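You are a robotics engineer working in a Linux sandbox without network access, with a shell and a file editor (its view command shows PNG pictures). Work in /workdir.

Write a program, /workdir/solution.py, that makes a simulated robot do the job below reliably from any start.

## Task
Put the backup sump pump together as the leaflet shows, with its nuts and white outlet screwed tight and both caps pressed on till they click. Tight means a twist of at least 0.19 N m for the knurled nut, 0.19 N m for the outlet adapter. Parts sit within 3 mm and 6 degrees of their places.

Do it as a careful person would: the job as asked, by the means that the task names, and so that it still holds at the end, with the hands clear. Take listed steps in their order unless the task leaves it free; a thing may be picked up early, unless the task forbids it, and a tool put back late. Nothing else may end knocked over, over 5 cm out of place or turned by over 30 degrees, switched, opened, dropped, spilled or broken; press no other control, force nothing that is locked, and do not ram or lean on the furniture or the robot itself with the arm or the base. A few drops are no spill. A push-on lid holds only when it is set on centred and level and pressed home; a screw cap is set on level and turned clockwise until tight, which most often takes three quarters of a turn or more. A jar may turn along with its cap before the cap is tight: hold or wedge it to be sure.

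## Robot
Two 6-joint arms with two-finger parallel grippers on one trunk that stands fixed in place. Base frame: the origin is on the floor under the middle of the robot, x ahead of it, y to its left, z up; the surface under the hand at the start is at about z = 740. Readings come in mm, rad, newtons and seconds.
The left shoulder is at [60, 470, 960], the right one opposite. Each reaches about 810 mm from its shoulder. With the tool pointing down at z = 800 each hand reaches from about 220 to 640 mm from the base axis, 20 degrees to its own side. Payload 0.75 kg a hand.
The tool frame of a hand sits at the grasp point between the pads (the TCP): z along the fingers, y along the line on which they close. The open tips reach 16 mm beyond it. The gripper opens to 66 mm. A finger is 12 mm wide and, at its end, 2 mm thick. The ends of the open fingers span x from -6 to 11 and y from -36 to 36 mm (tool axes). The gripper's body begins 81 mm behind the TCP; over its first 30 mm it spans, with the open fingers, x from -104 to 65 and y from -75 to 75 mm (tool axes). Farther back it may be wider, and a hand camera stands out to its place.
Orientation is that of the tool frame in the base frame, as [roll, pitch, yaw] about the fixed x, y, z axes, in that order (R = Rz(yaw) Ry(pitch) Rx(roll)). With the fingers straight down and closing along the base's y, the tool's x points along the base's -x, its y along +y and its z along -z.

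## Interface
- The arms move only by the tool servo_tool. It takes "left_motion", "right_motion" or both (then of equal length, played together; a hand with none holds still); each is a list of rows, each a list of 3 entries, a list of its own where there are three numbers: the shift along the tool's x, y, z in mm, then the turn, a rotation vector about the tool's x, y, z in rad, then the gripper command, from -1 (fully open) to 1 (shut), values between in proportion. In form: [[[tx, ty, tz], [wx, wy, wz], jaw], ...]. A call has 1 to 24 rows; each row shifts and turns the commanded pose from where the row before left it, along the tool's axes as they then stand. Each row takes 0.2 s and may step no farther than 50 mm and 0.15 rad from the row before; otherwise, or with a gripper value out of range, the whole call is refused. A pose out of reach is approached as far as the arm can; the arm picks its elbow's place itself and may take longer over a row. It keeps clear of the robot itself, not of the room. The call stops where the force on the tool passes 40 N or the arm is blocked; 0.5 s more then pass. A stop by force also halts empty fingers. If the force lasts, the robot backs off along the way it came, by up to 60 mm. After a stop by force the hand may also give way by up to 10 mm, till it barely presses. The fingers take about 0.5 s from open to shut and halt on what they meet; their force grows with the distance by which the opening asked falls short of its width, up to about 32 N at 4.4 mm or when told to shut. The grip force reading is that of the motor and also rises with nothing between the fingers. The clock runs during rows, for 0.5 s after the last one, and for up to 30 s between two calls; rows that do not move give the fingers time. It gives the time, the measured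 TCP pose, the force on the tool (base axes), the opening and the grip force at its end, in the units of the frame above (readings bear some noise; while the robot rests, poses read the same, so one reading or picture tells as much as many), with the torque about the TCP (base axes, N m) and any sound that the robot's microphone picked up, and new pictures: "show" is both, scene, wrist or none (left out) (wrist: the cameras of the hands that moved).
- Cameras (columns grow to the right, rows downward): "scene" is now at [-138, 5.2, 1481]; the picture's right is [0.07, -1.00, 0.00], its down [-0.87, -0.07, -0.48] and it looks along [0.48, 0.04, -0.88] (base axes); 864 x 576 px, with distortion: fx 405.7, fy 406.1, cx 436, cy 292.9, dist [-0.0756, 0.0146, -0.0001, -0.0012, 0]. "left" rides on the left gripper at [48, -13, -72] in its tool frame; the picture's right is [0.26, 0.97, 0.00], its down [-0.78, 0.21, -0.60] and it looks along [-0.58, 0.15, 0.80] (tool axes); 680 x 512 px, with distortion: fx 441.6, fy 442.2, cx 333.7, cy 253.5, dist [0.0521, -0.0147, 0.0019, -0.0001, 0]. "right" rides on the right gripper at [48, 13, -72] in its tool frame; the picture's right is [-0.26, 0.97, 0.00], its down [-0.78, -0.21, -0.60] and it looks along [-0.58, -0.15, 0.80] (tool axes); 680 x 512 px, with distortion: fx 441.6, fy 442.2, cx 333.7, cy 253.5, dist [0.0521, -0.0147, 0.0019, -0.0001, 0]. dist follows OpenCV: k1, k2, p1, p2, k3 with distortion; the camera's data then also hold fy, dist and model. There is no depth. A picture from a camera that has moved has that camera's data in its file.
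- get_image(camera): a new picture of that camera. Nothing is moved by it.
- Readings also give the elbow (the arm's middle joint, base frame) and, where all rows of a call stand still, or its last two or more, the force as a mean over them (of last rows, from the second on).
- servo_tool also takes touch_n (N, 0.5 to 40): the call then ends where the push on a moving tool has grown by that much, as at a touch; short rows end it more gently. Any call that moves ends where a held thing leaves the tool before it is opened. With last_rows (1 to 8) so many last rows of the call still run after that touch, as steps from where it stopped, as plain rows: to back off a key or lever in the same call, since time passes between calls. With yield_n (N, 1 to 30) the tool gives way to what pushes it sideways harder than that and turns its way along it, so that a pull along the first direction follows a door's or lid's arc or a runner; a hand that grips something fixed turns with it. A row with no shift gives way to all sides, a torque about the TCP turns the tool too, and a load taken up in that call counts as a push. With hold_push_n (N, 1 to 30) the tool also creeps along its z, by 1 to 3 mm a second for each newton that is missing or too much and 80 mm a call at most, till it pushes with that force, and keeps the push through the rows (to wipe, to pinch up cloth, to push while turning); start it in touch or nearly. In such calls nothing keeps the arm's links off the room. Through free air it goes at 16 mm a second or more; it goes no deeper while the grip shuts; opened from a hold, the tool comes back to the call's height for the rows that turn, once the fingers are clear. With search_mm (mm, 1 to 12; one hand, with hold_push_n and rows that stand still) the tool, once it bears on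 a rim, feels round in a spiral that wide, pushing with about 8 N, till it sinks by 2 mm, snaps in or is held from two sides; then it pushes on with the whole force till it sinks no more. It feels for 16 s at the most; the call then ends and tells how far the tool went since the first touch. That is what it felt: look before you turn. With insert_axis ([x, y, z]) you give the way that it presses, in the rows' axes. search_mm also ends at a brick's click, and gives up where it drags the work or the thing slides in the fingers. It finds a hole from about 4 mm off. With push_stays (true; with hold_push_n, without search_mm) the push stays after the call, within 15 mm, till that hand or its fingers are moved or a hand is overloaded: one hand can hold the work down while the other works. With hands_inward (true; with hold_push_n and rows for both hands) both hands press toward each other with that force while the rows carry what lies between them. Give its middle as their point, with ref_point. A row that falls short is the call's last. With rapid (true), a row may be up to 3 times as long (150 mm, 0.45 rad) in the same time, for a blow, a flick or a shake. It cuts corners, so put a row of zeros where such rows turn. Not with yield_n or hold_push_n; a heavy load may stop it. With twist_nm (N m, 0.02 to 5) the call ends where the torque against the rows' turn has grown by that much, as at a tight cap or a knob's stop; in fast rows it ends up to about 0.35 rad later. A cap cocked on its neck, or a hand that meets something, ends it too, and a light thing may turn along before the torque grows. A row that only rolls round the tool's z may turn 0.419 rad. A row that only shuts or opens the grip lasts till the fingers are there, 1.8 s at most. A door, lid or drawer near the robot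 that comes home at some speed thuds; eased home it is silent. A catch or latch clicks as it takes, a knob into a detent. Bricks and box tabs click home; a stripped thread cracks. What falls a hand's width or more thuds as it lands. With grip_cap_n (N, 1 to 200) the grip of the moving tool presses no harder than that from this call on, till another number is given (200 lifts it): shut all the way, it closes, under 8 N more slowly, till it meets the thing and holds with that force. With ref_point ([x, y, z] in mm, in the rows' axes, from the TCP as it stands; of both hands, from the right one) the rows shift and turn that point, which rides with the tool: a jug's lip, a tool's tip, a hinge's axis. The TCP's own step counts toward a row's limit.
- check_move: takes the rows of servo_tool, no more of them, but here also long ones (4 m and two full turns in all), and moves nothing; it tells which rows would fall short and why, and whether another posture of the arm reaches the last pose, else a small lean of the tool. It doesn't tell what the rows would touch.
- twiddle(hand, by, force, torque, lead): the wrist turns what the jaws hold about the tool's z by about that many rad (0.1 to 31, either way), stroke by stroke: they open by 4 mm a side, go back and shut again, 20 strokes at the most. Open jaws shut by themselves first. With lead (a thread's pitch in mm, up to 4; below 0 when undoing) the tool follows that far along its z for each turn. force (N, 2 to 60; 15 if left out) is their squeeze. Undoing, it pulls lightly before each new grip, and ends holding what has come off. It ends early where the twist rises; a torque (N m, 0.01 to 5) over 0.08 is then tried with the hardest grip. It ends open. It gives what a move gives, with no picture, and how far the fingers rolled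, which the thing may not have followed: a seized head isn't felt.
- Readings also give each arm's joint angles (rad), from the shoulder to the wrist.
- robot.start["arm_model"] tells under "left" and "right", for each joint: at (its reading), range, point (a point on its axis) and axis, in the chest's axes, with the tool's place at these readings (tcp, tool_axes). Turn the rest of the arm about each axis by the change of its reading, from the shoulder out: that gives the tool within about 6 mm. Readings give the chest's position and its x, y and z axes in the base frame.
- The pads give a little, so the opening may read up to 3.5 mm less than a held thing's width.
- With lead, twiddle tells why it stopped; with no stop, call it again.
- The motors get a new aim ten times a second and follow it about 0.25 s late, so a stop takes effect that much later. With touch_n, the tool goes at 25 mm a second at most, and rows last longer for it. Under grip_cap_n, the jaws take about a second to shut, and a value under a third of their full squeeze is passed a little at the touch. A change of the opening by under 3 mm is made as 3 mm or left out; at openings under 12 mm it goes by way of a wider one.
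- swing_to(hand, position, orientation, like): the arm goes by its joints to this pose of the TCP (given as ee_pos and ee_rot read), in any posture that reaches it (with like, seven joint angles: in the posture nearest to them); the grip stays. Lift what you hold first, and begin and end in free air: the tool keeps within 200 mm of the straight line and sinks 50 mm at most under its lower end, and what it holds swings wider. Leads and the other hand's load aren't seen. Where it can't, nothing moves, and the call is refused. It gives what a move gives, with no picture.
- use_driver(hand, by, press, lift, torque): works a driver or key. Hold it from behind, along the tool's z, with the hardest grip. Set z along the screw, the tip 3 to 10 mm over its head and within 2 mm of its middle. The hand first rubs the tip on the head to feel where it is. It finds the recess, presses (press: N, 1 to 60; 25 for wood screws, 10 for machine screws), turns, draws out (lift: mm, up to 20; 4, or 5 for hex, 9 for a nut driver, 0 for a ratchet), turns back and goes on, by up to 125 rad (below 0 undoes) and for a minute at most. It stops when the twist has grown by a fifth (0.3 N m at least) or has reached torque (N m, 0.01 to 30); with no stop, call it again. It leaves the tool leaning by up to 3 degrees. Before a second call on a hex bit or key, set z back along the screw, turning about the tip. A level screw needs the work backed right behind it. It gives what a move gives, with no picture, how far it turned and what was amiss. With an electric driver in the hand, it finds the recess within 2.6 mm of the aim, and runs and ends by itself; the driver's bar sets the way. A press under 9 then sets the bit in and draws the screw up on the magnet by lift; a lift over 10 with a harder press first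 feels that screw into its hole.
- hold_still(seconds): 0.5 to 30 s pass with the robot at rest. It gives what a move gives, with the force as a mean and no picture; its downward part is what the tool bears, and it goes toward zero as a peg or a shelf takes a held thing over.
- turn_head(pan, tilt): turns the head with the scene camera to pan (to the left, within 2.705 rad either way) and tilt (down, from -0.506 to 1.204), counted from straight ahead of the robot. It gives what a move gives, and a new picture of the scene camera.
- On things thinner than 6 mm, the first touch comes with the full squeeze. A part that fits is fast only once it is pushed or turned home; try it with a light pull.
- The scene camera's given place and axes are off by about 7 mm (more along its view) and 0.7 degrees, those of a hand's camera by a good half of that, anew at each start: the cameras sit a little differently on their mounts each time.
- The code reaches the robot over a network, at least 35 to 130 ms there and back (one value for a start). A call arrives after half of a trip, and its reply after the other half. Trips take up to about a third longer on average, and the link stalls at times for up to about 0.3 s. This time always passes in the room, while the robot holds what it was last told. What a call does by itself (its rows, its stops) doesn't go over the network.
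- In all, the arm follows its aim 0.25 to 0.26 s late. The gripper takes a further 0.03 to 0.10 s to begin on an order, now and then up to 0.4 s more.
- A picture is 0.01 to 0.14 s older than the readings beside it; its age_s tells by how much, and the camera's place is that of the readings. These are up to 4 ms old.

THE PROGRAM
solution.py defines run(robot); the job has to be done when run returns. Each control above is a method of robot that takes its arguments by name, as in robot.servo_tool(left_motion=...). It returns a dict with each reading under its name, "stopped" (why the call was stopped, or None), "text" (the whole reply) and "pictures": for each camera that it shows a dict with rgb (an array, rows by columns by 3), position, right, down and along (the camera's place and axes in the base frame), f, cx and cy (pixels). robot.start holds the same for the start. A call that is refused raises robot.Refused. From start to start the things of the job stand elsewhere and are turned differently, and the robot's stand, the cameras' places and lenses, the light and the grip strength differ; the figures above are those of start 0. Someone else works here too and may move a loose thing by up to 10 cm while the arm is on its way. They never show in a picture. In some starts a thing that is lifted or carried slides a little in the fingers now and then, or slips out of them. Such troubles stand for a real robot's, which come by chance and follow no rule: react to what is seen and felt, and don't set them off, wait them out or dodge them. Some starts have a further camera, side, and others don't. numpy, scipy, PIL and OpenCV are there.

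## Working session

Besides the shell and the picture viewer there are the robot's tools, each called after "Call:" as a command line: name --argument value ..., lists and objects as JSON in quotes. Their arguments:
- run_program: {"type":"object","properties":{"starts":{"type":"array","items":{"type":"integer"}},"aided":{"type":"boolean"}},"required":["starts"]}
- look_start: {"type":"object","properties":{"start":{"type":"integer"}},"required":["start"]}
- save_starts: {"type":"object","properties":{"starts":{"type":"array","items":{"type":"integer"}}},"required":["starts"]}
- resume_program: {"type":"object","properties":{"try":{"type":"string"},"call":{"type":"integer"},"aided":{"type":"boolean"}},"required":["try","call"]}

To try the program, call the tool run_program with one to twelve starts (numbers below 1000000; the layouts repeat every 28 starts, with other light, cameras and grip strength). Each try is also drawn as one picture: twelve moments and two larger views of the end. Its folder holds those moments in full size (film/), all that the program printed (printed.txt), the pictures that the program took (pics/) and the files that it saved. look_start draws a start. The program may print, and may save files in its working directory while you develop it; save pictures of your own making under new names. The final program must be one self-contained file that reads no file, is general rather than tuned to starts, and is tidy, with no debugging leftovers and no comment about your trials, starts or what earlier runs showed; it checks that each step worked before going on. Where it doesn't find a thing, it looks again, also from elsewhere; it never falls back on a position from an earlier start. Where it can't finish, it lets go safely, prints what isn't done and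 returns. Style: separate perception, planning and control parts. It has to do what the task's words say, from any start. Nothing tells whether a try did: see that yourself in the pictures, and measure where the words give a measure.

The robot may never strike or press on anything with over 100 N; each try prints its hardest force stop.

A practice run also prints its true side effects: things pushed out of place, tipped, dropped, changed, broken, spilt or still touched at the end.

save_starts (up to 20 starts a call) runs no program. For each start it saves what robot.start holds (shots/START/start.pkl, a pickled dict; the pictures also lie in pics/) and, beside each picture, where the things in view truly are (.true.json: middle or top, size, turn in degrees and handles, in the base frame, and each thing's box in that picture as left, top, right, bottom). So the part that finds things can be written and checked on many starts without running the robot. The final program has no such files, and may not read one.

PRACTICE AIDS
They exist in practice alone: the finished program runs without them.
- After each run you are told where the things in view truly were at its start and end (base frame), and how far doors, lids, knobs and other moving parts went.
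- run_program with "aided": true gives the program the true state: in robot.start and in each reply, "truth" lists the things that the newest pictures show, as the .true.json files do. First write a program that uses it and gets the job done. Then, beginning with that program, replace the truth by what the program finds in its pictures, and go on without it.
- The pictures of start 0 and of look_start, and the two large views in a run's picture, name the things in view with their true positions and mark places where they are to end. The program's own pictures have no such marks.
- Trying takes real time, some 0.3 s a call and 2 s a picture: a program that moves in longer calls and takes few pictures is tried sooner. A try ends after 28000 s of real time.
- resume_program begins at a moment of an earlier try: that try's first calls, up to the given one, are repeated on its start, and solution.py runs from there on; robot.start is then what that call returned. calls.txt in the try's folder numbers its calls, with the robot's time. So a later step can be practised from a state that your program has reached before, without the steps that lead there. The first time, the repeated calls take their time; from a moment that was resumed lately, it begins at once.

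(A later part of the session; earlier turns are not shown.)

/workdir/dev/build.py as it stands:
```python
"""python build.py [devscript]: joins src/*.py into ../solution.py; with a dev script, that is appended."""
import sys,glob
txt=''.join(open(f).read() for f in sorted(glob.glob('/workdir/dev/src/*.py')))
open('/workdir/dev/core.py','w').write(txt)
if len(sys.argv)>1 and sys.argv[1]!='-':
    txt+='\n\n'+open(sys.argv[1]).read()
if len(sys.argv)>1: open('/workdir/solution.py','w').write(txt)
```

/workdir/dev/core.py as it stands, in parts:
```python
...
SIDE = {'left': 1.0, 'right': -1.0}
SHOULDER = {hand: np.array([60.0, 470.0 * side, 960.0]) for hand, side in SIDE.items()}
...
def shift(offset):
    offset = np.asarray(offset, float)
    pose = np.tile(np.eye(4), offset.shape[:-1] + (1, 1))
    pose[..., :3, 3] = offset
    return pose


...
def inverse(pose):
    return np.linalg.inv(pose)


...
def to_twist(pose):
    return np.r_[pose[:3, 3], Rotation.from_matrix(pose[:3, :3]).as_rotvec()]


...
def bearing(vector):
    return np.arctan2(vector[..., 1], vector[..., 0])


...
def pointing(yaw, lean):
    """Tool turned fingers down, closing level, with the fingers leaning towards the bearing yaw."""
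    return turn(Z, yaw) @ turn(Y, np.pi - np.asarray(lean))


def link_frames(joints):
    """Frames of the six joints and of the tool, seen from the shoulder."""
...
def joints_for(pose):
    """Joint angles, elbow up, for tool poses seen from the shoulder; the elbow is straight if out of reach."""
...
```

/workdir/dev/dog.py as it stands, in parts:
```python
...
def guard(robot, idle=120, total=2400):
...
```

```bash
cd /workdir; cat dev/src/30_vision.py dev/src/40_world.py
```

```text
# ======================================================================================
# Perception: single pictures
# ======================================================================================

# Brightness, red over green and blue over green, as logarithms.
TONE_AXES = np.array([[1 / 3, 1 / 3, 1 / 3], [1, -1, 0], [0, -1, 1]], np.float32)
TONE_WEIGHTS = np.array([0.6, 1.3, 1.3])
# Each material's tone against that of the bench top, and its spread.
TONES, TONE_SPREADS = np.array([
    [(-0.05, 0.00, 0.00), (0.25, 0.04, 0.05)],
    [(0.20, -0.02, 0.02), (0.20, 0.04, 0.06)],
    [(-0.90, -0.15, 0.22), (0.35, 0.07, 0.09)],
    [(0.00, -0.12, 0.20), (0.40, 0.06, 0.09)],
    [(-0.20, 0.15, -0.60), (0.40, 0.12, 0.30)],
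    [(0.25, -0.11, 0.18), (0.30, 0.05, 0.08)],
    [(0.00, -0.14, 0.22), (0.30, 0.05, 0.08)],
    [(-0.45, -0.55, 0.17), (0.35, 0.18, 0.10)],
    [(-0.10, 0.22, -0.80), (0.35, 0.12, 0.30)],
    [(-0.35, 0.75, 0.15), (0.30, 0.22, 0.12)],
    [(-0.10, 0.55, -0.35), (0.30, 0.18, 0.25)],
    [(-0.35, -0.65, 0.70), (0.35, 0.20, 0.20)],
], np.float32).transpose(1, 0, 2)
SHINY = [MATERIALS.index(name) for name in ('steel', 'brass', 'grey')]


class Picture:
    """One undistorted picture of a hand camera. Poses and points given to it are in the camera's frame."""

    def __init__(self, data):
        self.lens = np.array([[data['f'], 0, data['cx']], [0, data.get('fy', data['f']), data['cy']], [0, 0, 1.0]])
        distortion = np.array(data.get('dist', np.zeros(5)), float)
        self.rgb = cv2.undistort(np.ascontiguousarray(data['rgb']), self.lens, distortion)
        self.smooth = cv2.GaussianBlur(self.rgb.astype(np.float32), (0, 0), 0.7)
        self.tone = np.log(cv2.GaussianBlur(self.smooth, (0, 0), 0.8) + 12) @ TONE_AXES.T
        self.size = np.array(self.rgb.shape[1::-1])
        inside = cv2.undistort(np.full(self.rgb.shape[:2], 255, np.uint8), self.lens, distortion)
        self.free = cv2.erode(inside, np.ones((5, 5)), borderValue=0) > 250
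        self.bench = np.zeros(3, np.float32)
        self.maps = {}

    def project(self, points):
        pixels = points @ self.lens.T
        return pixels[..., :2] / np.maximum(pixels[..., 2:], 1e-3)

    def rays(self, pixels):
        return unit(np.c_[pixels, np.ones(len(pixels))] @ np.linalg.inv(self.lens).T)

    def grid(self, step, low=(0, 0), high=None):
        high = self.size if high is None else high
        return np.stack(np.meshgrid(np.arange(low[0], high[0], step), np.arange(low[1], high[1], step)), -1)

    def at(self, layer, pixels):
        index = np.clip(np.rint(pixels), 0, self.size - 1).astype(int)
        return layer[index[..., 1], index[..., 0]]

    def hide_fingers(self, mount, width):
        hidden = np.zeros(self.free.shape, np.uint8)
        for side in (-1, 1):
            finger = [finger_point(side, corner, length, width) for corner in range(4) for length in (0, 80)]
            root = [(x, side * (width / 2 + y), z) for y in (8, 34)
                    for x, z in ((15, -32), (26, -44), (30, -56), (30, -70), (-10, -70), (-10, -32))]
            for points in (finger, root):
                pixels = self.project(carry(inverse(mount), np.array(points, float)))
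                cv2.fillConvexPoly(hidden, cv2.convexHull(np.clip(pixels, -9000, 9000).astype(np.int32)), 1)
        self.free &= cv2.dilate(hidden, np.ones((9, 9), np.uint8)) == 0

    def likeness(self, material):
        """Map from 0 to 1 of how much each pixel looks like the material rather than the bench top."""
        if material not in self.maps:
            def density(index):
                distance = (((self.tone - self.bench - TONES[index]) / TONE_SPREADS[index]) ** 2).sum(-1)
                return (1 + distance / 8) ** -5.5 / TONE_SPREADS[index].prod()
            if 'bench' not in self.maps:
                self.maps['bench'] = density(0)
            own = density(material)
            self.maps[material] = own / (own + 1.0 + (self.maps['bench'] if material else 0))
        return self.maps[material]

    def find_edges(self, pixels, normals, behind, ahead, reach):
        """Offset along each normal to the likeliest edge between two materials, and its strength (0 for none)."""
        line = pixels[:, None] + normals[:, None] * np.arange(-reach - 2, reach + 3)[:, None]
        along = normals[:, None, ::-1] * (1, -1)
        colour = sum(cv2.remap(self.smooth, (line + along * k).astype(np.float32), None, cv2.INTER_LINEAR,
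                               borderMode=cv2.BORDER_REPLICATE) for k in (-1.5, 0, 1.5)) / 3
        step = colour[:, 2:] - colour[:, :-2]
        change = (step / ((colour[:, 2:] + colour[:, :-2]) / 2 + 12)) @ TONE_AXES.T * TONE_WEIGHTS
        expected = np.einsum('nsk,nk->ns', change, unit((TONES[ahead] - TONES[behind]) * TONE_WEIGHTS))
        shading, shiny = np.abs(change[..., 0]), np.isin(behind, SHINY) | np.isin(ahead, SHINY)
        expected = np.where(shiny[:, None], np.maximum(expected, 0.6 * shading), expected)
        contrast = np.where((behind == ahead)[:, None], shading, expected)[:, 1:-1].clip(0)
        size = norm(step)
        peak = (size[:, 1:-1] >= size[:, :-2]) & (size[:, 1:-1] > size[:, 2:]) & self.at(self.free, line[:, 2:-2])
        strength = peak * contrast / (contrast + 0.12)
        offsets = np.arange(-reach, reach + 1)
        best, rows = (strength * np.exp(-(offsets / reach) ** 2)).argmax(1), np.arange(len(pixels))
        before, top, after = (size[rows, best + k] for k in range(3))
        fine = np.clip(0.5 * (before - after) / np.minimum(before - 2 * top + after, -1e-6), -0.5, 0.5)
        return offsets[best] + fine, strength[rows, best] * (strength[rows, best] > 0.13)


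def nominal_mount(hand):
    axes = turn(Z, np.radians(-14.8) * SIDE[hand]) @ turn(Y, np.radians(-36.6)) @ turn(Z, np.pi / 2)
    return shift((48, -13 * SIDE[hand], -72)) @ axes


def fit_mount(hand, pictures):
    """The camera's true pose on the tool, from the edges of the open fingers."""
    points, directions, insides = [], [], []
    for side in (-1, 1):
        for start, end, count in (((0, 0), (1, 0), 5), ((2, 0), (2, 45), 16), ((0, 0), (0, 45), 16)):
            a, b = finger_point(side, *start, OPEN), finger_point(side, *end, OPEN)
            points += list(a + np.outer((np.arange(count) + 0.7) / (count + 0.4), b - a))
            directions += [b - a] * count
            insides += [(0, side * (OPEN / 2 + 6), -12)] * count
    points, directions, insides = np.array(points), np.array(directions), np.array(insides)
    dark, table = np.full(len(points), MATERIALS.index('dark')), np.zeros(len(points), int)

    def mount(error):
        return shift(error[:3]) @ nominal_mount(hand) @ from_twist(np.r_[0, 0, 0, error[3:]])

    def seen(error, what):
        return pictures[0].project(carry(inverse(mount(error)), what))

    error = np.zeros(6)
    for reach in (40, 30, 20, 12, 8, 5, 4):
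        pixels = seen(error, points)
        normals = unit(seen(error, points + 0.01 * directions) - pixels)[:, ::-1] * (-1, 1)
        normals *= np.sign(((pixels - seen(error, insides)) * normals).sum(1))[:, None]
        offsets, strengths = np.array([p.find_edges(pixels, normals, dark, table, reach) for p in pictures]).swapaxes(0, 1)
        weights = strengths * (strengths > 0.55) * pictures[0].at(pictures[0].free, pixels) / max(0.5, reach / 8)

        def misfit(trial):
            moved = ((seen(trial, points) - pixels) * normals).sum(1)
            return np.r_[((moved - offsets) * weights).ravel(), trial / (4, 3, 5, 0.006, 0.006, 0.006)]
        error = least_squares(misfit, error, loss='soft_l1', x_scale='jac').x
    return mount(error)


def cast_scene(scene, rays):
    """Depth, index in the scene (-1 for none), face and material that each ray meets first."""
    depth = np.full(len(rays), np.inf)
    owner, face, material = np.full(len(rays), -1), np.zeros(len(rays), int), np.zeros(len(rays), int)
    for index, (shape, pose) in enumerate(scene):
        middle = spot(pose, (0, 0, shape.height / 2))
        near = np.flatnonzero(middle @ middle - (rays @ middle) ** 2 < shape.radius ** 2 + shape.height ** 2 / 4 + 4)
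        if len(near):
            distance, hit = shape.cast(inverse(pose)[:3, 3], rays[near] @ pose[:3, :3])
            first = distance < depth[near]
            near, hit = near[first], hit[first]
            depth[near], owner[near], face[near], material[near] = distance[first], index, hit, shape.materials[hit]
    return depth, owner, face, material


def visible_edges(picture, shape, pose, others):
    """Edge points of a shape that the picture should show: points, pixels, normals and the materials on both sides."""
    eye = inverse(pose)[:3, 3]
    scene = [(shape, pose)] + others
    points, tangents, outward = shape.outline(eye, 5 * norm(eye - (0, 0, shape.height / 2)) / picture.lens[0, 0])
    placed = carry(pose, points + 0.08 * outward)
    shown = np.flatnonzero((placed[:, 2] > 20) & picture.at(picture.free, picture.project(placed)))
    shown = shown[cast_scene(scene, unit(placed[shown]))[0] > norm(placed[shown])]
    points, pixels = points[shown], picture.project(carry(pose, points[shown]))
    normals = unit(picture.project(carry(pose, points + 0.1 * tangents[shown])) - pixels)[:, ::-1] * (-1, 1)
    beside = np.vstack([pixels + normals * offset for offset in (-0.6, 0.6, -2.2, 2.2)])
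    _, owner, face, material = (layer.reshape(4, -1) for layer in cast_scene(scene, picture.rays(beside)))
    face = face + 1000 * owner
    clean = (face[0] != face[1]) & (material[:2] == material[2:]).all(0)
    clean &= (material[0] != material[1]) | (face[:2] == face[2:]).all(0)
    return points[clean], pixels[clean], normals[clean], material[0, clean], material[1, clean]


def pixel_motion(picture, pose, points, directions):
    """How far each point's pixel moves along a direction for each component of a twist in the shape's frame."""
    placed = carry(pose, points)
    gradient = directions * np.diag(picture.lens)[:2] / placed[:, 2:]
    gradient = np.c_[gradient, -(gradient * placed[:, :2]).sum(1) / placed[:, 2]] @ pose[:3, :3]
    return np.c_[gradient, np.cross(points, gradient)]


@dataclass
class Cover:
    """How well colours agree with a shape's silhouette."""
    score: float = 0.0
    offset: np.ndarray = None
    area: float = 0.0
    share: float = 0.0
    on_bench: float = 0.0


def match_colours(picture, shape, pose, others, reach=0.0):
    """Slide a shape's silhouette by up to reach pixels to where its colours are inside it and not round it."""
    hull = carry(pose, shape.hull)
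    if hull[:, 2].max() < 20:
        return Cover()
    corners = picture.project(hull[hull[:, 2] > 10])
    pad = 4 + 0.08 * min(np.ptp(corners, axis=0).max(), 400)
    low, high = np.maximum(corners.min(0) - pad, -reach - 30), np.minimum(corners.max(0) + pad, picture.size + reach + 30)
    if (high - low < 4).any():
        return Cover()
    step = max(1.2, np.sqrt((high - low).prod() / 2500))
    grid = picture.grid(step, low, high)
    pixels = grid.reshape(-1, 2)
    _, owner, _, material = cast_scene([(shape, pose)] + others, picture.rays(pixels))
    own = owner == 0
    spread = [ndimage.binary_dilation(own.reshape(grid.shape[:2]), iterations=k).ravel() for k in (1, 2 + int(3 / step))]
    band = spread[1] & ~spread[0] & (owner < 0)
    if own.sum() < 8:
        return Cover()
    inside, outside = (np.flatnonzero(mask)[::1 + mask.sum() // 300] for mask in (own, band))
    stride = max(1.0, reach / 10)
    offsets = picture.grid(stride, (-reach, -reach), (reach + 0.5, reach + 0.5)).reshape(-1, 2)

    def mean_likeness(points, materials):
        moved = pixels[points] + offsets[:, None]
        free, value = picture.at(picture.free, moved), np.zeros(moved.shape[:2])
        for kind in np.unique(materials):
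            value[:, materials == kind] = picture.at(picture.likeness(kind), moved[:, materials == kind])
        return (value * free).sum(1) / (free.sum(1) + 1e-6), free.sum(1) / max(len(points), 1)

    filled, share = mean_likeness(inside, material[inside])
    spilt, _ = mean_likeness(outside, np.full(len(outside), np.bincount(material[own]).argmax()))
    score = filled * (1 - 0.8 * spilt)
    best = (score * np.minimum(1, share / max(0.5 * share.max(), 1e-6)) - 0.05 * norm(offsets) / (reach + 1)).argmax()
    on_bench = mean_likeness(outside, np.zeros(len(outside), int))[0][best]
    return Cover(score[best], offsets[best], share[best] * own.sum() * step ** 2, share[best], on_bench)


@dataclass
class Fit:
    """A shape's pose fitted to edges. The information and the pull are the edges' own, without the prior."""
    pose: np.ndarray
    information: np.ndarray
    pull: np.ndarray
    quality: float
    count: int
    surprise: float


def fit_edges(picture, shape, pose, prior, others, start=np.zeros(6), reach=6):
    """Fit a shape to a picture's edges, given the covariance of its pose; None if too little of it shows."""
    twist, stiffness = start.copy(), np.linalg.inv(prior)
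    for reach in [r for r in (20, 13, 8, 5) if r <= reach] + [4, 3, 2]:
        fitted = pose @ from_twist(twist)
        points, pixels, normals, behind, ahead = visible_edges(picture, shape, fitted, others)
        if len(points) < 8:
            return None
        offsets, strengths = picture.find_edges(pixels, normals, behind, ahead, reach)
        motion = pixel_motion(picture, fitted, points, normals)
        blur = np.hypot(0.35, 0.2 * picture.lens[0, 0] / carry(fitted, points)[:, 2])
        step = np.zeros(6)
        for width in (reach, reach / 2, reach / 3, reach / 4):
            misfit = offsets - motion @ step
            weights = strengths / (1 + (misfit / np.maximum(width, 1.5 * blur)) ** 2) ** 2
            weights = weights / blur ** 2 / max(1.0, weights.sum() / 14)
            information = motion.T @ (motion * weights[:, None])
            step = np.linalg.solve(information + stiffness, motion.T @ (weights * offsets) - stiffness @ twist)
        twist = twist + step
    misfit = offsets - motion @ step
    importance = np.where(behind == ahead, 0.3, 1.0)
    quality = importance @ ((strengths > 0) & (np.abs(misfit) < 0.6 + 1.5 * blur)) / importance.sum()
    return Fit(pose @ from_twist(twist), information, motion.T @ (weights * misfit), quality, len(points),
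               twist @ stiffness @ twist)


def twist_for_offset(picture, shape, pose, prior, offset):
    """The likeliest twist that moves a shape's middle by an offset in pixels, and that middle's uncertainty."""
    hull = carry(pose, shape.hull)
    shown = (hull[:, 2] > 20) & picture.at(picture.free, picture.project(hull))
    middle = np.tile((shape.hull[shown] if shown.any() else shape.hull).mean(0), (2, 1))
    motion = pixel_motion(picture, pose, middle, np.eye(2))
    spread = motion @ prior @ motion.T
    return prior @ motion.T @ np.linalg.solve(spread + np.eye(2), offset), np.sqrt(np.linalg.eigvalsh(spread)[-1])


# ======================================================================================
# Perception: one estimate of the arms' errors and of where all things are
# ======================================================================================

class ArmModel:
    """How an arm's true pose differs from its readings."""
    OFFSETS, SAG, BASE, WOBBLE, MOUNT = (slice(6 * i, 6 * i + 6) for i in range(5))
    SPREADS = np.r_[np.radians([1.5, 1.5, 2, 3, 2.5, 2]), np.radians([0, 0.08, 0.12, 0.5, 0.5, 0]),
                    [3.0] * 3, [0.008] * 3, [0.8] * 3, [0.004] * 3, [0.25] * 3, [0.002] * 3]

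    def __init__(self, hand, slot):
        self.hand, self.slot = hand, slot
        self.errors = np.zeros(len(self.SPREADS))
        self.mount = nominal_mount(hand)
        self.joints, self.width = None, OPEN
        self.bench_tone = None

    def base(self):
        return shift(SHOULDER[self.hand]) @ from_twist(self.errors[self.BASE])

    def bend(self, joints):
        return self.errors[self.OFFSETS] + self.errors[self.SAG] * gravity_torques(joints)

    def frames(self, joints):
        frames = [self.base() @ frame for frame in link_frames(joints + self.bend(joints))]
        return frames[:6] + [frames[6] @ from_twist(self.errors[self.WOBBLE])]

    def tool(self, joints=None):
        return self.frames(self.joints if joints is None else joints)[6]

    def camera_on_tool(self):
        return self.mount @ from_twist(self.errors[self.MOUNT])

    def camera(self):
        return self.tool() @ self.camera_on_tool()

    def readings_for(self, tool):
        """Joint readings at which the tool truly has this pose, and how far the elbow is then bent."""
        true = joints_for(inverse(self.base()) @ tool @ inverse(from_twist(self.errors[self.WOBBLE])))
        joints = true - self.bend(true - self.errors[self.OFFSETS])
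        return joints, np.minimum(true[..., 2], joints[..., 2]) - ELBOW_STRAIGHT

    def locate(self, size):
        """The tool's pose, and its twist in the base frame for each of the estimate's errors."""
        frames = self.frames(self.joints)
        axes = np.array([adjoint(frame)[:, 3 + axis] for frame, axis in zip(frames, JOINT_AXES)]).T
        jacobian = np.zeros((6, size))
        jacobian[:, self.slot] = np.hstack([axes, axes * gravity_torques(self.joints), adjoint(self.base()),
                                            adjoint(frames[6]), np.zeros((6, 6))])
        return frames[6], jacobian

    def correct(self, change):
        self.errors += change[self.slot]


class Thing:
    """A part or a piece of furniture. Its pose is given in the frame of what carries it, if anything does."""

    def __init__(self, name, slot):
        self.name, self.shape, self.slot = name, SHAPES[name], slot
        self.carrier, self.local = None, None
        self.misses = 0

    @property
    def known(self):
        return self.local is not None

    @property
    def pose(self):
        if self.carrier is None:
            return self.local
        return (self.carrier.tool() if isinstance(self.carrier, ArmModel) else self.carrier.pose) @ self.local

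    @property
    def place(self):
        return self.pose[:3, 3]

    def locate(self, size):
        base, jacobian = self.carrier.locate(size) if self.carrier else (np.eye(4), np.zeros((6, size)))
        jacobian[:, self.slot] += adjoint(base @ self.local)
        return base @ self.local, jacobian

    def correct(self, change):
        if self.known:
            self.local = self.local @ from_twist(change[self.slot])


def spread_of(across, up, tilt, yaw):
    """Covariance of a pose whose errors are given along and about the level and the upright axes."""
    return np.diag(np.square([across, across, up, tilt, tilt, yaw]))


def turned(covariance, pose):
    """A covariance given in the axes that hold a pose, in the pose's own axes."""
    axes = np.kron(np.eye(2), pose[:3, :3])
    return axes.T @ covariance @ axes


class World:
    """A Kalman filter over the arms' errors and the things' poses, fed by the edges in the pictures."""

    def __init__(self, names):
        count = len(ArmModel.SPREADS)
        self.arms = {hand: ArmModel(hand, slice(i * count, (i + 1) * count)) for i, hand in enumerate(SIDE)}
        self.things = [Thing(name, slice(2 * count + 6 * i, 2 * count + 6 * i + 6)) for i, name in enumerate(names)]
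        self.covariance = np.diag(np.r_[ArmModel.SPREADS, ArmModel.SPREADS, np.ones(6 * len(names))] ** 2)
        self.size = len(self.covariance)

    def __getitem__(self, name):
        return next(thing for thing in self.things if thing.name == name)

    def known(self, but=()):
        return [thing for thing in self.things if thing.known and thing not in but]

    def put(self, thing, pose, covariance, carrier=None):
        """Start a thing's estimate anew at a pose in the base frame, with a covariance in the base frame's axes."""
        base = np.eye(4) if carrier is None else carrier.locate(self.size)[0]
        thing.carrier, thing.local, thing.misses = carrier, inverse(base) @ pose, 0
        self.covariance[thing.slot], self.covariance[:, thing.slot] = 0, 0
        self.loosen(thing, covariance)

    def loosen(self, thing, covariance):
        self.covariance[thing.slot, thing.slot] += turned(covariance, thing.pose)

    def lose(self, thing):
        thing.carrier = thing.local = None

    def moved(self, hand, joints, width):
        """Take new readings. The part of the error that no model explains changes with the distance gone."""
        arm = self.arms[hand]
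        gone = 0 if arm.joints is None else norm((joints - arm.joints) * (1, 1, 1, 0.7, 0.7, 0.4))
        arm.joints, arm.width = joints, width
        if gone > 0.003:
            keep = 0.96 * np.exp(-gone / 0.7)
            index = np.arange(self.size)[arm.slot][arm.WOBBLE]
            arm.errors[arm.WOBBLE] *= keep
            self.covariance[index] *= keep
            self.covariance[:, index] *= keep
            self.covariance[index, index] += (1 - keep ** 2) * arm.SPREADS[arm.WOBBLE] ** 2

    def seen_from(self, hand, thing):
        """A thing's pose in a camera's frame, and that pose's twist for each of the estimate's errors."""
        arm = self.arms[hand]
        tool, motion = arm.locate(self.size)
        camera = tool @ arm.camera_on_tool()
        motion[:, arm.slot][:, arm.MOUNT] = adjoint(camera)
        pose, jacobian = thing.locate(self.size)
        return inverse(camera) @ pose, adjoint(inverse(pose)) @ (jacobian - motion)

    def scene(self, hand, but=()):
        to_camera = inverse(self.arms[hand].camera())
        return [(thing.shape, to_camera @ thing.pose) for thing in self.known(but)]

    def absorb(self, hand, thing, fit):
        total = np.zeros(self.size)
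        for _ in range(3):
            pose, jacobian = self.seen_from(hand, thing)
            link = self.covariance @ jacobian.T
            gain = link @ np.linalg.inv(np.eye(6) + fit.information @ jacobian @ link)
            change = gain @ (fit.information @ (to_twist(inverse(pose) @ fit.pose) + jacobian @ total) + fit.pull) - total
            total += change
            for member in [*self.arms.values(), *self.things]:
                member.correct(change)
        self.covariance -= gain @ fit.information @ link.T
        self.covariance = (self.covariance + self.covariance.T) / 2

    def develop(self, hand, picture):
        """Mask the fingers in a picture and take the bench top's colour from it."""
        arm = self.arms[hand]
        picture.hide_fingers(arm.camera_on_tool(), arm.width)
        pixels = picture.grid(8).reshape(-1, 2)
        rays, tone = picture.rays(pixels), picture.at(picture.tone, pixels)
        x, y, _ = self.on_plane(hand, rays, TABLE).T
        bare = picture.at(picture.free, pixels) & (cast_scene(self.scene(hand), rays)[1] < 0)
        bare &= (x > 240) & (x < 850) & (y > -460) & (y < 680) & (tone[:, 1] - tone[:, 2] > 0.15) & (tone[:, 0] > 3.9)
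        if arm.bench_tone is not None:
            bare &= norm((tone - arm.bench_tone)[:, 1:]) < 0.12
        if bare.mean() > 0.04:
            tone = tone[bare][::3]
            support = (norm((tone[:, None] - tone[::4]) * (0.2, 1, 1)) < 0.05).sum(1)
            arm.bench_tone = np.median(tone[norm((tone - tone[support.argmax()]) * (0.2, 1, 1)) < 0.07], 0)
        picture.bench = np.median(tone, 0) if arm.bench_tone is None else arm.bench_tone
        return picture

    def on_plane(self, hand, rays, height):
        camera = self.arms[hand].camera()
        rays = rays @ camera[:3, :3].T
        return camera[:3, 3] + rays * (height - camera[2, 3]) / np.minimum(rays[:, 2:], -1e-3)

    def track(self, hand, picture, thing):
        """Refine the estimate by a thing in a picture. True if it is there, False if not, None if it can't be told."""
        pose, jacobian = self.seen_from(hand, thing)
        hull = carry(pose, thing.shape.hull)
        if not ((hull[:, 2] > 20) & picture.at(picture.free, picture.project(hull))).any():
            return None
        prior = jacobian @ self.covariance @ jacobian.T + spread_of(0.05, 0.05, 1e-3, 1e-3)
        others = self.scene(hand, [thing])
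        doubt = twist_for_offset(picture, thing.shape, pose, prior, np.zeros(2))[1]
        cover = match_colours(picture, thing.shape, pose, others, min(3.5 * doubt, 90) if doubt > 2 else 0)
        if cover.area < 60 or cover.area < (4 * doubt) ** 2 / 16:
            return None
        start = twist_for_offset(picture, thing.shape, pose, prior, cover.offset)[0]
        fit = fit_edges(picture, thing.shape, pose, prior, others, start, 3 + 1.5 * doubt)
        if fit is None:
            return None
        cover = match_colours(picture, thing.shape, fit.pose, others)
        self.last = (fit, cover, doubt)
        if fit.quality < 0.55 or cover.score < 0.35 or fit.surprise > 40:
            return False if cover.share > 0.7 and fit.count > 15 else None
        self.absorb(hand, thing, fit)
        return True

    def observe(self, hand, picture, things=None):
        """Refine the estimate by a picture, large things first. Returns the things that were seen."""
        seen = []
        for thing in sorted(self.known() if things is None else things, key=lambda thing: -thing.shape.radius):
            there = self.track(hand, picture, thing) if thing.known else None
            if there is not None:
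                thing.misses = 0 if there else thing.misses + 1
            if there:
                seen.append(thing)
        return seen
```

```bash
cd /workdir; ls view | head -80; ls shots | head -40; cat dev/vis.py dev/lay.py dev/t4.py dev/dog.py; cat solution.py | tail -80
```

```text
a.png
c0.png
c1.png
c2.png
m0.png
m1.png
0
1
10
11
12
13
14
15
16
17
18
19
2
20
21
22
23
24
25
26
27
3
4
5
6
7
8
9
import pickle,json,sys,time
from core import *
from mont import montage
from lay import things as true_things
np.set_printoptions(precision=2,suppress=True,linewidth=200)
SHORT={'pump housing':'housing','impeller shaft':'shaft','impeller':'impeller','seal ring':'ring','pump motor':'motor','check poppet':'poppet','riser pipe':'riser','float rod':'rod','float bumper':'bumper','float':'float','knurled nut':'nut','terminal cap':'cap','outlet adapter':'adapter','float stop':'stop'}
def true_pose(t):
    n=SHORT[t['name']];off={'housing':(6,0),'motor':(0,10.2)}.get(n,(0,0));M=shift(t['centre'])@turn(Z,np.radians(t['yaw']))@shift((-off[0],-off[1],-SHAPES[n].height/2))
    if t['tilt']==0: M[2,3]=t['foot_top_z'][0]
    return M
def rpose(r,h):
    M=shift(r[h+'_ee_pos']);M[:3,:3]=Rotation.from_euler('xyz',r[h+'_ee_rot']).as_matrix();return M
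def views(run):
    L=pickle.load(open(f'/workdir/runs/{run}/log.pkl','rb'));out=[]
    for e in L[1:]:
        for h,p in e['r'].get('pictures',{}).items():
            if h in SIDE: out.append((h,joints_for(shift(-SHOULDER[h])@rpose(e['r'],h)),e['r'][h+'_gripper_width'],p))
    return out
def draw(pic,scene,scale=1,cols=None,gamma=0.75):
    im=cv2.resize((255*(pic.rgb[...,::-1]/255.)**gamma).astype(np.uint8),None,fx=scale,fy=scale,interpolation=cv2.INTER_CUBIC)
    for k,(sh,M) in enumerate(scene):
        _,uv,n,a,b=visible_edges(pic,sh,M,scene[:k]+scene[k+1:])
        for p in uv: cv2.circle(im,tuple(np.rint(((p+.5)*scale-.5)*4).astype(int)),4,cols[k] if cols else (0,255,0),-1,cv2.LINE_AA,2)
    return im
import json,glob,pickle,numpy as np
def things(s):
    out={}
    best=[]
    for f in glob.glob(f'/workdir/shots/{s}/pics/*.true.json'):
        for t in json.load(open(f))['things']:
            if not any(u['name']==t['name'] and u['centre']==t['centre'] for u in best): best.append(t)
    return best
if __name__=='__main__':
  for s in range(28):
    th=things(s); g=lambda n:[t for t in th if t['name']==n]
    H=g('pump housing')[0]; a=np.radians(H['yaw']); c=np.array(H['centre'][:2])-6*np.array([np.cos(a),np.sin(a)])
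    sh=(g('impeller shaft') or [None])[0]
    def d(c,a):
        P=np.array([c+r*np.array([np.cos(a+b),np.sin(a+b)]) for r,b in((64,np.pi/2),(64,np.radians(210)),(64,np.radians(330)),(118,0))])
        return np.minimum(np.hypot(P[:,0]-60,P[:,1]-470),np.hypot(P[:,0]-60,P[:,1]+470))
    edge=sh['centre'][0]-340
    best=None
    for dx in range(-260,30,10):
        for dy in range(-200,201,10):
            for da in (0,):
                if c[0]+dx>=edge+70 and d(c+[dx,dy],a+da).max()<588:
                    k=np.hypot(dx,dy)
                    if best is None or k<best[0]: best=(round(k),dx,dy)
    print(s,len(th),'edge',edge,'shy',sh['centre'][1],'H',c.round(),H['yaw'],d(c,a).round(),best)
from vis import *
import collections
data=collections.defaultdict(list);stats=collections.defaultdict(list)
for s in map(int,sys.argv[1:]):
    V=views(f'015_start{s}');T=true_things(s);T=[t for t in T if t['name'] in SHORT]
    w=World([SHORT[t['name']] for t in T]);t0=time.time()
    for th,t in zip(w.things,T): w.put(th,true_pose(t),spread_of(.6,.3,.002,.01) if t['tilt']==0 else spread_of(1,3,.15,.01))
    for h in SIDE: w.arms[h].mount=fit_mount(h,[Picture(v[3]) for v in V if v[0]==h][:4])
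    ims=[]
    for h,q,wd,p in V:
        w.moved(h,q,wd);pic=w.develop(h,Picture(p));o=[];res={}
        for th in sorted(w.things,key=lambda t:-t.shape.radius):
            w.last=None;r=res[th]=w.track(h,pic,th)
            if w.last: f,c,d=w.last;stats[th.name].append((r is True,r is False,f.quality,c.score,f.surprise,c.share,f.count));o.append('%s%s q%.2f c%.2f s%.0f d%.0f'%('' if r else '!' if r is False else '?',th.name,f.quality,c.score,f.surprise,d)) if not r else 0
        if len(sys.argv)<3: print(h,pic.bench,sum(r is True for r in res.values()),*o)
        sc=w.scene(h);ims.append(draw(pic,sc,cols=[(0,255,0) if res[t] else (0,0,255) for t in w.things]))
        if sum(r is True for r in res.values())>=2:
            px=pic.grid(2);_,own,face,mat=cast_scene(sc,pic.rays(px.reshape(-1,2)));own=own.reshape(px.shape[:2]);mat=mat.reshape(px.shape[:2]);free=pic.at(pic.free,px);tone=pic.at(pic.tone,px)-pic.bench
            for k,th in enumerate(w.things):
                if res[th] is not None or True:
                    for m in np.unique(mat[own==k]):
                        mask=ndimage.binary_erosion((own==k)&(mat==m)&free)
                        if mask.sum()>3: data[(MATERIALS[m],th.name)].append(tone[mask][np.random.permutation(mask.sum())[:60]])
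            band=ndimage.binary_dilation(own>=0,iterations=12)&~ndimage.binary_dilation(own>=0,iterations=2)&free
            data[('table','')].append(tone[band][np.random.permutation(band.sum())[:200]])
    print(s,round(time.time()-t0,1),*[np.degrees(a.errors[:6]) for a in w.arms.values()])
    cv2.imwrite('../view/a.png',montage(ims,4,500))
for n,a in stats.items():
    a=np.array(a);print(n,len(a),'ok',int(a[:,0].sum()),'bad',int(a[:,1].sum()),'q',np.percentile(a[:,2],[10,50]),'c',np.percentile(a[:,3],[10,50]),'s',np.percentile(a[:,4],[50,90]))
pickle.dump(dict(data),open('tones.pkl','wb'))
"""Development watchdog: ends a try that computes too long between two calls, or lasts too long in all."""
import threading, time, os, sys, traceback, signal
def guard(robot, idle=120, total=2400):
    state={'t':time.time(),'t0':time.time(),'busy':False}
    main=threading.current_thread().ident
    class Proxy:
        def __getattr__(s,n):
            a=getattr(robot,n)
            if n in('start','Refused'): return a
            def f(*x,**k):
                state['busy']=True
                try: return a(*x,**k)
                finally: state['t']=time.time(); state['busy']=False
            return f
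    def watch():
        while True:
            threading.Event().wait(2)
            now=time.time()
            if (not state['busy'] and now-state['t']>idle) or now-state['t0']>total:
                print('WATCHDOG',now-state['t'],now-state['t0'])
                print(''.join(traceback.format_stack(sys._current_frames()[main]))); sys.stdout.flush()
                os._exit(3)
    threading.Thread(target=watch,daemon=True).start()
    return Proxy()
import sys; sys.path.insert(0,'/workdir/dev')
from arm0 import *
from dog import guard
import core as c, geo
def run(robot):
    robot=guard(robot,total=900)
    g=Rig(robot)
    g.park('left');g.park('right')
    for h in SIGN:
        s=c.SIDE[h];C=geo.nominal(h)
        for x,y,d,lean,spin in((340,450,400,-.3,0),(660,500,430,.15,-.5),(640,220,430,.2,.5),(470,300,350,-.1,1.3),(340,170,400,-.25,-.7),(330,-50,420,0,.6),(600,-50,450,.3,-.3)):
            t=np.array([x,y*s,740.]);R=c.pointing(c.bearing(t-c.SHOULDER[h]),lean)@c.turn(2,spin*s)
            M=c.shift(t)@R@c.shift(-c.spot(C,c.unit(np.array([0,-.25,1]))*d))
            g.jmove(h,M);g.play(h,[M],show='wrist',tag='view')
        if h=='left' and robot.start['truth'] and any(t['name']=='pump housing' and t['centre'][0]==476 for t in robot.start['truth']):
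            rng=np.random.default_rng(0);out=[]
            for k in range(400):
                M=c.shift((rng.uniform(190,330),rng.uniform(0,600),rng.uniform(750,900)))@c.pointing(rng.uniform(-3,3),rng.uniform(-.3,.8))
                if not feasible(h,M) or ik(h,M)[4]<0.4: continue
                D=inv(g.cmd[h])@M
                try: r=robot.check_move(left_motion=[[D[:3,3].tolist(),rotvec(D[:3,:3]).tolist(),-1]]);out.append((M,r['text']))
                except robot.Refused as e: out.append((M,'refused '+str(e)))
                if len(out)>=120: break
            pickle.dump(out,open('probe.pkl','wb'))
        g.park(h)
    g.save()
```

View /workdir/start0/pics/000_scene.png

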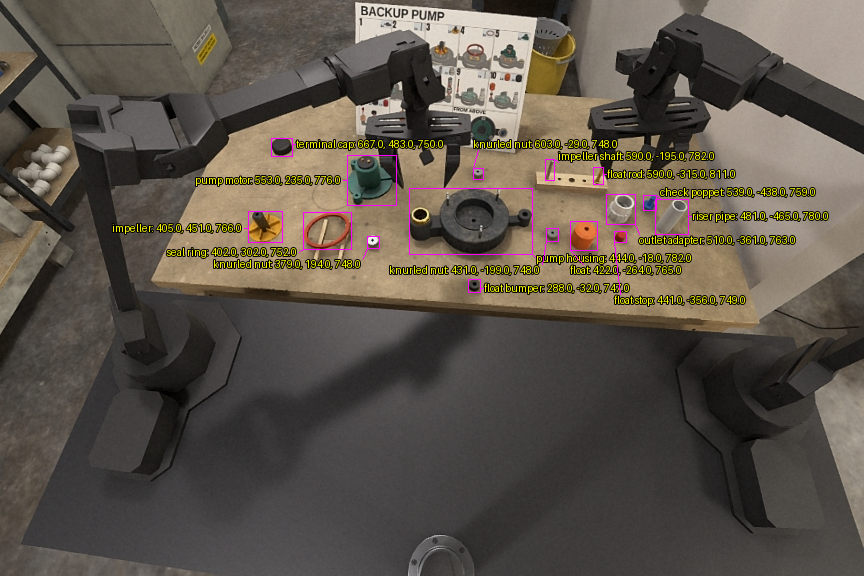

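```bash
cd /workdir; cat dev/arm0.py; ls runs; python dev/lay.py; ls dev/old
```

```text
import numpy as np, pickle, time
from kin import *
LO=np.array([-3.0,-1.78,0.25,-3.0,-1.8,-3.0]);HI=np.array([3.0,1.2,3.08,3.0,2.17,3.0])
def feasible(h,M):
    q=ik(h,M)
    return q is not None and np.all(q>LO) and np.all(q<HI) and q[4]>0.15
def down(yaw=0.): return rz(yaw)@np.diag([-1.,1,-1])
class Rig:
    def __init__(s,robot):
        s.robot=robot; s.r=robot.start; s.cmd={h:pose(s.r,h) for h in SIGN}; s.jaw={h:-1. for h in SIGN}
        s.cam={}
        for h in SIGN:
            p=s.r['pictures'][h]; s.cam[h]=inv(pose(s.r,h))@T(np.array([p['right'],p['down'],p['along']]).T,p['position'])
        s.log=[]; s.keep(s.r,'start')
    def keep(s,r,tag):
        s.log.append(dict(tag=tag,cmd={k:v.copy() for k,v in s.cmd.items()},r={k:v for k,v in r.items() if k!='text'}))
    def save(s): pickle.dump(s.log,open('log.pkl','wb'))
    def play(s,h,Ms,jaw=None,tag='',**k):
        if jaw is not None: s.jaw[h]=jaw
        rows=[];C=s.cmd[h]
        for M in Ms:
            D=inv(C)@M; rows.append([D[:3,3].tolist(),rotvec(D[:3,:3]).tolist(),s.jaw[h]]);C=M
        while rows:
            kk=k if len(rows)<=24 else {}
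            s.r=s.robot.servo_tool(**{h+'_motion':rows[:24]},**kk); rows=rows[24:]
        s.cmd[h]=C; s.keep(s.r,tag)
        if s.r['stopped'] or 'reach' in s.r['text']: print('!!',tag,s.r['stopped'],[l for l in s.r['text'].split('\n') if 'reach' in l])
        return s.r
    def jmove(s,h,M,**k):
        q0=ik(h,s.cmd[h]);q1=ik(h,M)
        for n in range(1,200):
            Ms=[fk(h,q0+(q1-q0)*i/n) for i in range(n+1)]
            if all(np.linalg.norm(b[:3,3]-a[:3,3])<45 and np.linalg.norm(rotvec(a[:3,:3].T@b[:3,:3]))<0.14 for a,b in zip(Ms,Ms[1:])): break
        return s.play(h,Ms[1:],**k)
    def lmove(s,h,M,step=40,still=0,**k):
        A=s.cmd[h];w=rotvec(A[:3,:3].T@M[:3,:3]);d=M[:3,3]-A[:3,3]
        n=max(1,int(np.ceil(max(np.linalg.norm(d)/step,np.linalg.norm(w)/0.14))))
        return s.play(h,[T(A[:3,:3]@rot(w*i/n),A[:3,3]+d*i/n) for i in range(1,n+1)]+[M]*still,**k)
    def view(s,h,target,dist,R):
        C=s.cam[h]
        return T(R,np.array(target)-R@(C[:3,3]+dist*C[:3,2]))
    def park(s,h):
        s.jmove(h,T(down(0),(300,-SIGN[h]*470,1000)))
003_start2
004_start2
005_start0
006_start0
007_start0
008_start18
008_start3
008_start9
009_start0
010_start20
010_start26
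011_start0
011_start20
011_start22
012_start18
012_start22
013_start18
013_start3
014_start18
015_start1
015_start11
015_start12
015_start14
015_start16
015_start22
015_start24
015_start26
015_start27
015_start4
015_start6
015_start8
0 16 edge 250.0 shy -195.0 H [445. -24.] 102.0 [540. 585. 593. 523.] (10, -10, 0)
1 16 edge 250.0 shy -95.0 H [476.  40.] -93.0 [647. 538. 595. 567.] (64, -50, 40)
2 16 edge 250.0 shy -95.0 H [524. 112.] -92.0 [639. 529. 596. 653.] (78, -60, 50)
3 16 edge 200.0 shy -95.0 H [414.  86.] -94.0 [571. 462. 541. 559.] (0, 0, 0)
4 16 edge 250.0 shy -95.0 H [546. 139.] -91.0 [643. 532. 595. 660.] (78, -60, 50)
5 16 edge 250.0 shy -95.0 H [516. 117.] -92.0 [630. 519. 587. 651.] (71, -50, 50)
6 16 edge 300.0 shy -95.0 H [513.  69.] 96.0 [563. 667. 589. 524.] (85, -60, 60)
7 16 edge 300.0 shy -145.0 H [526.  72.] -91.0 [664. 553. 627. 629.] (91, -90, 10)
8 16 edge 250.0 shy -95.0 H [505. 120.] -90.0 [618. 507. 579. 646.] (64, -50, 40)
9 16 edge 250.0 shy -95.0 H [520. 141.] 80.0 [508. 619. 574. 525.] (36, -30, 20)
10 16 edge 300.0 shy -145.0 H [578.  56.] -85.0 [711. 602. 679. 668.] (143, -140, 30)
11 16 edge 250.0 shy -95.0 H [510. 148.] -108.0 [615. 508. 543. 600.] (28, -20, 20)
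12 16 edge 250.0 shy -195.0 H [572.   9.] 92.0 [645. 692. 676. 613.] (130, -130, -10)
13 16 edge 250.0 shy -195.0 H [522.  20.] -63.0 [668. 582. 626. 644.] (92, -90, 20)
14 16 edge 250.0 shy -195.0 H [523.  28.] -89.0 [687. 579. 618. 600.] (100, -80, 60)
15 16 edge 300.0 shy -145.0 H [524.  93.] -89.0 [648. 538. 612. 644.] (90, -90, 0)
16 16 edge 300.0 shy -245.0 H [583. -45.] -99.0 [718. 676. 611. 591.] (130, -110, -70)
17 16 edge 300.0 shy -145.0 H [509.  49.] -94.0 [667. 556. 623. 596.] (81, -70, 40)
18 16 edge 250.0 shy -95.0 H [503.  95.] -87.0 [628. 519. 598. 634.] (61, -60, -10)
19 16 edge 250.0 shy -145.0 H [502.  87.] -95.0 [637. 527. 595. 616.] (61, -60, 10)
20 16 edge 300.0 shy -145.0 H [595.  62.] -94.0 [727. 617. 680. 670.] (163, -110, 120)
21 16 edge 300.0 shy -145.0 H [603. 105.] -88.0 [707. 596. 664. 713.] (142, -110, 90)
22 16 edge 350.0 shy -95.0 H [629. 106.] -93.0 [732. 621. 678. 726.] (156, -110, 110)
23 16 edge 250.0 shy -95.0 H [518. 146.] -93.0 [616. 506. 567. 632.] (50, -40, 30)
24 16 edge 250.0 shy -195.0 H [449.  92.] 7.0 [494. 536. 602. 623.] (36, -30, 20)
25 16 edge 250.0 shy -195.0 H [484.  49.] -89.0 [644. 536. 607. 585.] (57, -40, 40)
26 16 edge 300.0 shy -195.0 H [583.  38.] -98.0 [734. 623. 666. 640.] (152, -140, 60)
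27 16 edge 250.0 shy -45.0 H [485. 159.] -91.0 [580. 469. 536. 602.] (22, -20, 10)
```

```bash
cd /workdir/dev; cat > x1.py <<'EOF'
import sys,pickle; sys.path.insert(0,'/workdir/dev')
from dog import guard
def run(robot):
    robot=guard(robot,total=1200)
    def rp(r,h):
        M=shift(r[h+'_ee_pos']);M[:3,:3]=Rotation.from_euler('xyz',r[h+'_ee_rot']).as_matrix();return M
    rq=lambda r,h: joints_for(shift(-SHOULDER[h])@rp(r,h))
    fk=lambda h,q: shift(SHOULDER[h])@link_frames(q)[6]
    aim={h:rq(robot.start,h) for h in SIDE};log=[];rng=np.random.default_rng(1)
    def go(goal,n=None,still=0,tag=''):
        n=n or int(max(np.abs(goal[h]-aim[h]).max() for h in SIDE)/0.05)+1
        rows={}
        for h in SIDE:
            P=[fk(h,aim[h]+(goal[h]-aim[h])*min(i/n,1)) for i in range(n+1+still)]
            rows[h]=[[t[:3].tolist(),t[3:].tolist(),-1] for t in (to_twist(inverse(a)@b) for a,b in zip(P,P[1:]))];aim[h]=goal[h].copy()
        for k in range(0,n+still,24): r=robot.servo_tool(**{h+'_motion':rows[h][k:k+24] for h in SIDE})
        log.append((tag,{h:(aim[h].copy(),rq(r,h),np.array(r[h+'_joint angles'])) for h in SIDE},r['clock'],r['stopped']))
        return r
    for pi,(x,y,z,lean) in enumerate(((420,200,920,0),(600,200,920,.6))):
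        base={h:joints_for(shift(-SHOULDER[h])@shift((x,y*SIDE[h],z))@pointing(bearing(np.array([x,y*SIDE[h],z])-SHOULDER[h]),lean)) for h in SIDE}
        r=go(base,tag='big')
        for cyc in range(3):
            for sgn in (1,-1):
                st=np.radians([.15,.25,.25,.5,.5,.5])*(1,2,.6)[cyc]*sgn*np.array([1,1,-1,1,1,1] if cyc!=1 else [1,1,1,1,-1,1])
                for k in range((10,6,16)[cyc]): go({h:aim[h]+st for h in SIDE},n=1,tag=f'step{pi}')
                go(aim.copy(),n=3,tag='wait')
    pickle.dump(log,open('log.pkl','wb'));print(r['text'])
EOF
python build.py x1.py
```

```text
(no output)
```

Call:
run_program --starts '[3,9]' --aided true

```text
start 3: the program ran to its end; ended at 127 s after 142 calls; force stops 0; side effects: none; picture: runs/016_start3/film.png
truly, at the start (base frame, mm): pump housing middle [414.0, 80.0, 782.0], turned -94.0 degrees; impeller shaft middle [540.0, -95.0, 782.0], turned -90.0 degrees; impeller middle [380.0, 580.0, 766.0], turned 141.0 degrees; seal ring middle [328.0, 386.0, 755.0], turned -86.0 degrees; pump motor middle [487.0, 347.0, 776.0], turned 168.0 degrees; check poppet middle [587.0, -158.0, 759.0], turned -55.0 degrees; riser pipe middle [303.0, -105.0, 780.0], turned 96.0 degrees; float rod middle [540.0, -215.0, 811.0], turned -90.0 degrees; float bumper middle [344.0, -283.0, 747.0], turned 70.0 degrees; float middle [643.0, -269.0, 765.0], turned 157.0 degrees; knurled nut middle [291.0, 170.0, 748.0], turned -72.0 degrees; knurled nut middle [449.0, -136.0, 748.0], turned -175.0 degrees; knurled nut middle [532.0, 209.0, 748.0], turned -113.0 degrees; terminal cap middle [603.0, 490.0, 750.0], turned -108.0 degrees; outlet adapter middle [347.0, -176.0, 763.0], turned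 -57.0 degrees; float stop middle [238.0, 66.0, 749.0], turned 77.0 degrees
truly, at the end (base frame, mm): pump housing middle [414.0, 80.0, 782.0], turned -94.0 degrees; impeller shaft middle [540.0, -95.0, 782.0], turned -90.0 degrees; impeller middle [380.0, 580.0, 766.0], turned 141.0 degrees; seal ring middle [328.0, 386.0, 755.0], turned -86.0 degrees; pump motor middle [487.0, 347.0, 776.0], turned 168.0 degrees; check poppet middle [587.0, -158.0, 759.0], turned -55.0 degrees; riser pipe middle [303.0, -105.0, 780.0], turned 96.0 degrees; float rod middle [540.0, -215.0, 811.0], turned -90.0 degrees; float bumper middle [344.0, -283.0, 747.0], turned 70.0 degrees; float middle [643.0, -269.0, 765.0], turned 157.0 degrees; knurled nut middle [291.0, 170.0, 748.0], turned -72.0 degrees; knurled nut middle [449.0, -136.0, 748.0], turned -175.0 degrees; knurled nut middle [532.0, 209.0, 748.0], turned -113.0 degrees; terminal cap middle [603.0, 490.0, 750.0], turned -108.0 degrees; outlet adapter middle [347.0, -176.0, 763.0], turned -57.0 degrees; float stop middle [238.0, 66.0, 749.0], turned 77.0 degrees
clock: 67.5
left_ee_pos: [597.0, 200.5, 919.1]
left_ee_rot: [-3.136, 0.585, 2.683]
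left_ft_force: [-8.2, 4.2, 0.3]
left_moment: [0.06, 0.15, 0.01]
left_gripper_width: 66.0
left_finger_force: 0.1
left_joint angles: [0.464, 0.55, 0.0, 1.358, 0.003, 0.651, 0.002]
left_elbow: [245.0, 377.0, 1184.8]
right_ee_pos: [596.2, -200.3, 919.7]
right_ee_rot: [3.128, 0.588, -2.686]
right_ft_force: [-8.0, -4.4, 0.6]
right_moment: [0.01, 0.18, 0.0]
right_gripper_width: 66.0
right_finger_force: 0.1
right_joint angles: [0.463, 0.545, 0.0, 1.365, 0.016, 0.644, -0.007]
right_elbow: [245.0, -378.0, 1185.9]
left joints allow a turn about the tool's z of: [2.967, -2.967]
right joints allow a turn about the tool's z of: [2.967, -2.967]
chest position: [0.0, 0.1, 960.1]
chest axes: [[1.0, 0.0, 0.0], [0.0, 1.0, 0.0], [0.0, 0.0, 1.0]]
head pan, tilt: [0.4, 1.002]

start 9: the program ran to its end; ended at 121 s after 142 calls; force stops 0; side effects: none; picture: runs/016_start9/film.png
truly, at the start (base frame, mm): pump housing middle [521.0, 147.0, 782.0], turned 80.0 degrees; impeller shaft middle [590.0, -95.0, 782.0], turned -90.0 degrees; impeller middle [534.0, 577.0, 766.0], turned 83.0 degrees; seal ring middle [375.0, 385.0, 755.0], turned -90.0 degrees; pump motor middle [541.0, 383.0, 776.0], turned -93.0 degrees; check poppet middle [505.0, -174.0, 759.0], turned -25.0 degrees; riser pipe middle [448.0, -147.0, 780.0], turned -144.0 degrees; float rod middle [590.0, -215.0, 811.0], turned -90.0 degrees; float bumper middle [360.0, -8.0, 747.0], turned 109.0 degrees; float middle [451.0, -273.0, 765.0], turned -114.0 degrees; knurled nut middle [306.0, 46.0, 748.0], turned 116.0 degrees; knurled nut middle [339.0, 246.0, 748.0], turned 143.0 degrees; knurled nut middle [466.0, -39.0, 748.0], turned -42.0 degrees; terminal cap middle [330.0, 504.0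, 750.0], turned 117.0 degrees; outlet adapter middle [331.0, 122.0, 763.0], turned 30.0 degrees; float stop middle [403.0, -75.0, 749.0], turned -3.0 degrees
truly, at the end (base frame, mm): pump housing middle [521.0, 147.0, 782.0], turned 80.0 degrees; impeller shaft middle [590.0, -95.0, 782.0], turned -90.0 degrees; impeller middle [534.0, 577.0, 766.0], turned 83.0 degrees; seal ring middle [375.0, 385.0, 755.0], turned -90.0 degrees; pump motor middle [541.0, 383.0, 776.0], turned -93.0 degrees; check poppet middle [505.0, -174.0, 759.0], turned -25.0 degrees; riser pipe middle [448.0, -147.0, 780.0], turned -144.0 degrees; float rod middle [590.0, -215.0, 811.0], turned -90.0 degrees; float bumper middle [360.0, -8.0, 747.0], turned 109.0 degrees; float middle [451.0, -273.0, 765.0], turned -114.0 degrees; knurled nut middle [306.0, 46.0, 748.0], turned 116.0 degrees; knurled nut middle [339.0, 246.0, 748.0], turned 143.0 degrees; knurled nut middle [466.0, -39.0, 748.0], turned -42.0 degrees; terminal cap middle [330.0, 504.0, 750.0], turned 117.0 degrees; outlet adapter middle [331.0, 122.0, 763.0], turned 30.0 degrees; float stop middle [403.0, -75.0, 749.0], turned -3.0 degrees
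clock: 64.0
left_ee_pos: [595.3, 200.0, 919.6]
left_ee_rot: [-3.136, 0.586, 2.681]
left_ft_force: [-9.0, 4.3, 0.5]
left_moment: [0.05, 0.17, -0.01]
left_gripper_width: 66.0
left_finger_force: 0.0
left_joint angles: [0.466, 0.545, 0.0, 1.367, 0.002, 0.646, 0.003]
left_elbow: [244.1, 377.0, 1186.0]
right_ee_pos: [595.9, -199.6, 917.9]
right_ee_rot: [3.129, 0.585, -2.684]
right_ft_force: [-7.3, -3.3, -0.2]
right_moment: [-0.13, 0.11, 0.02]
right_gripper_width: 66.0
right_finger_force: 0.1
right_joint angles: [0.464, 0.55, 0.0, 1.363, 0.012, 0.646, -0.003]
right_elbow: [245.1, -377.2, 1184.9]
left joints allow a turn about the tool's z of: [2.967, -2.967]
right joints allow a turn about the tool's z of: [2.967, -2.967]
chest position: [0.0, 0.0, 959.9]
chest axes: [[1.0, 0.0, 0.0], [0.0, 1.0, 0.0], [0.0, 0.0, 1.0]]
```

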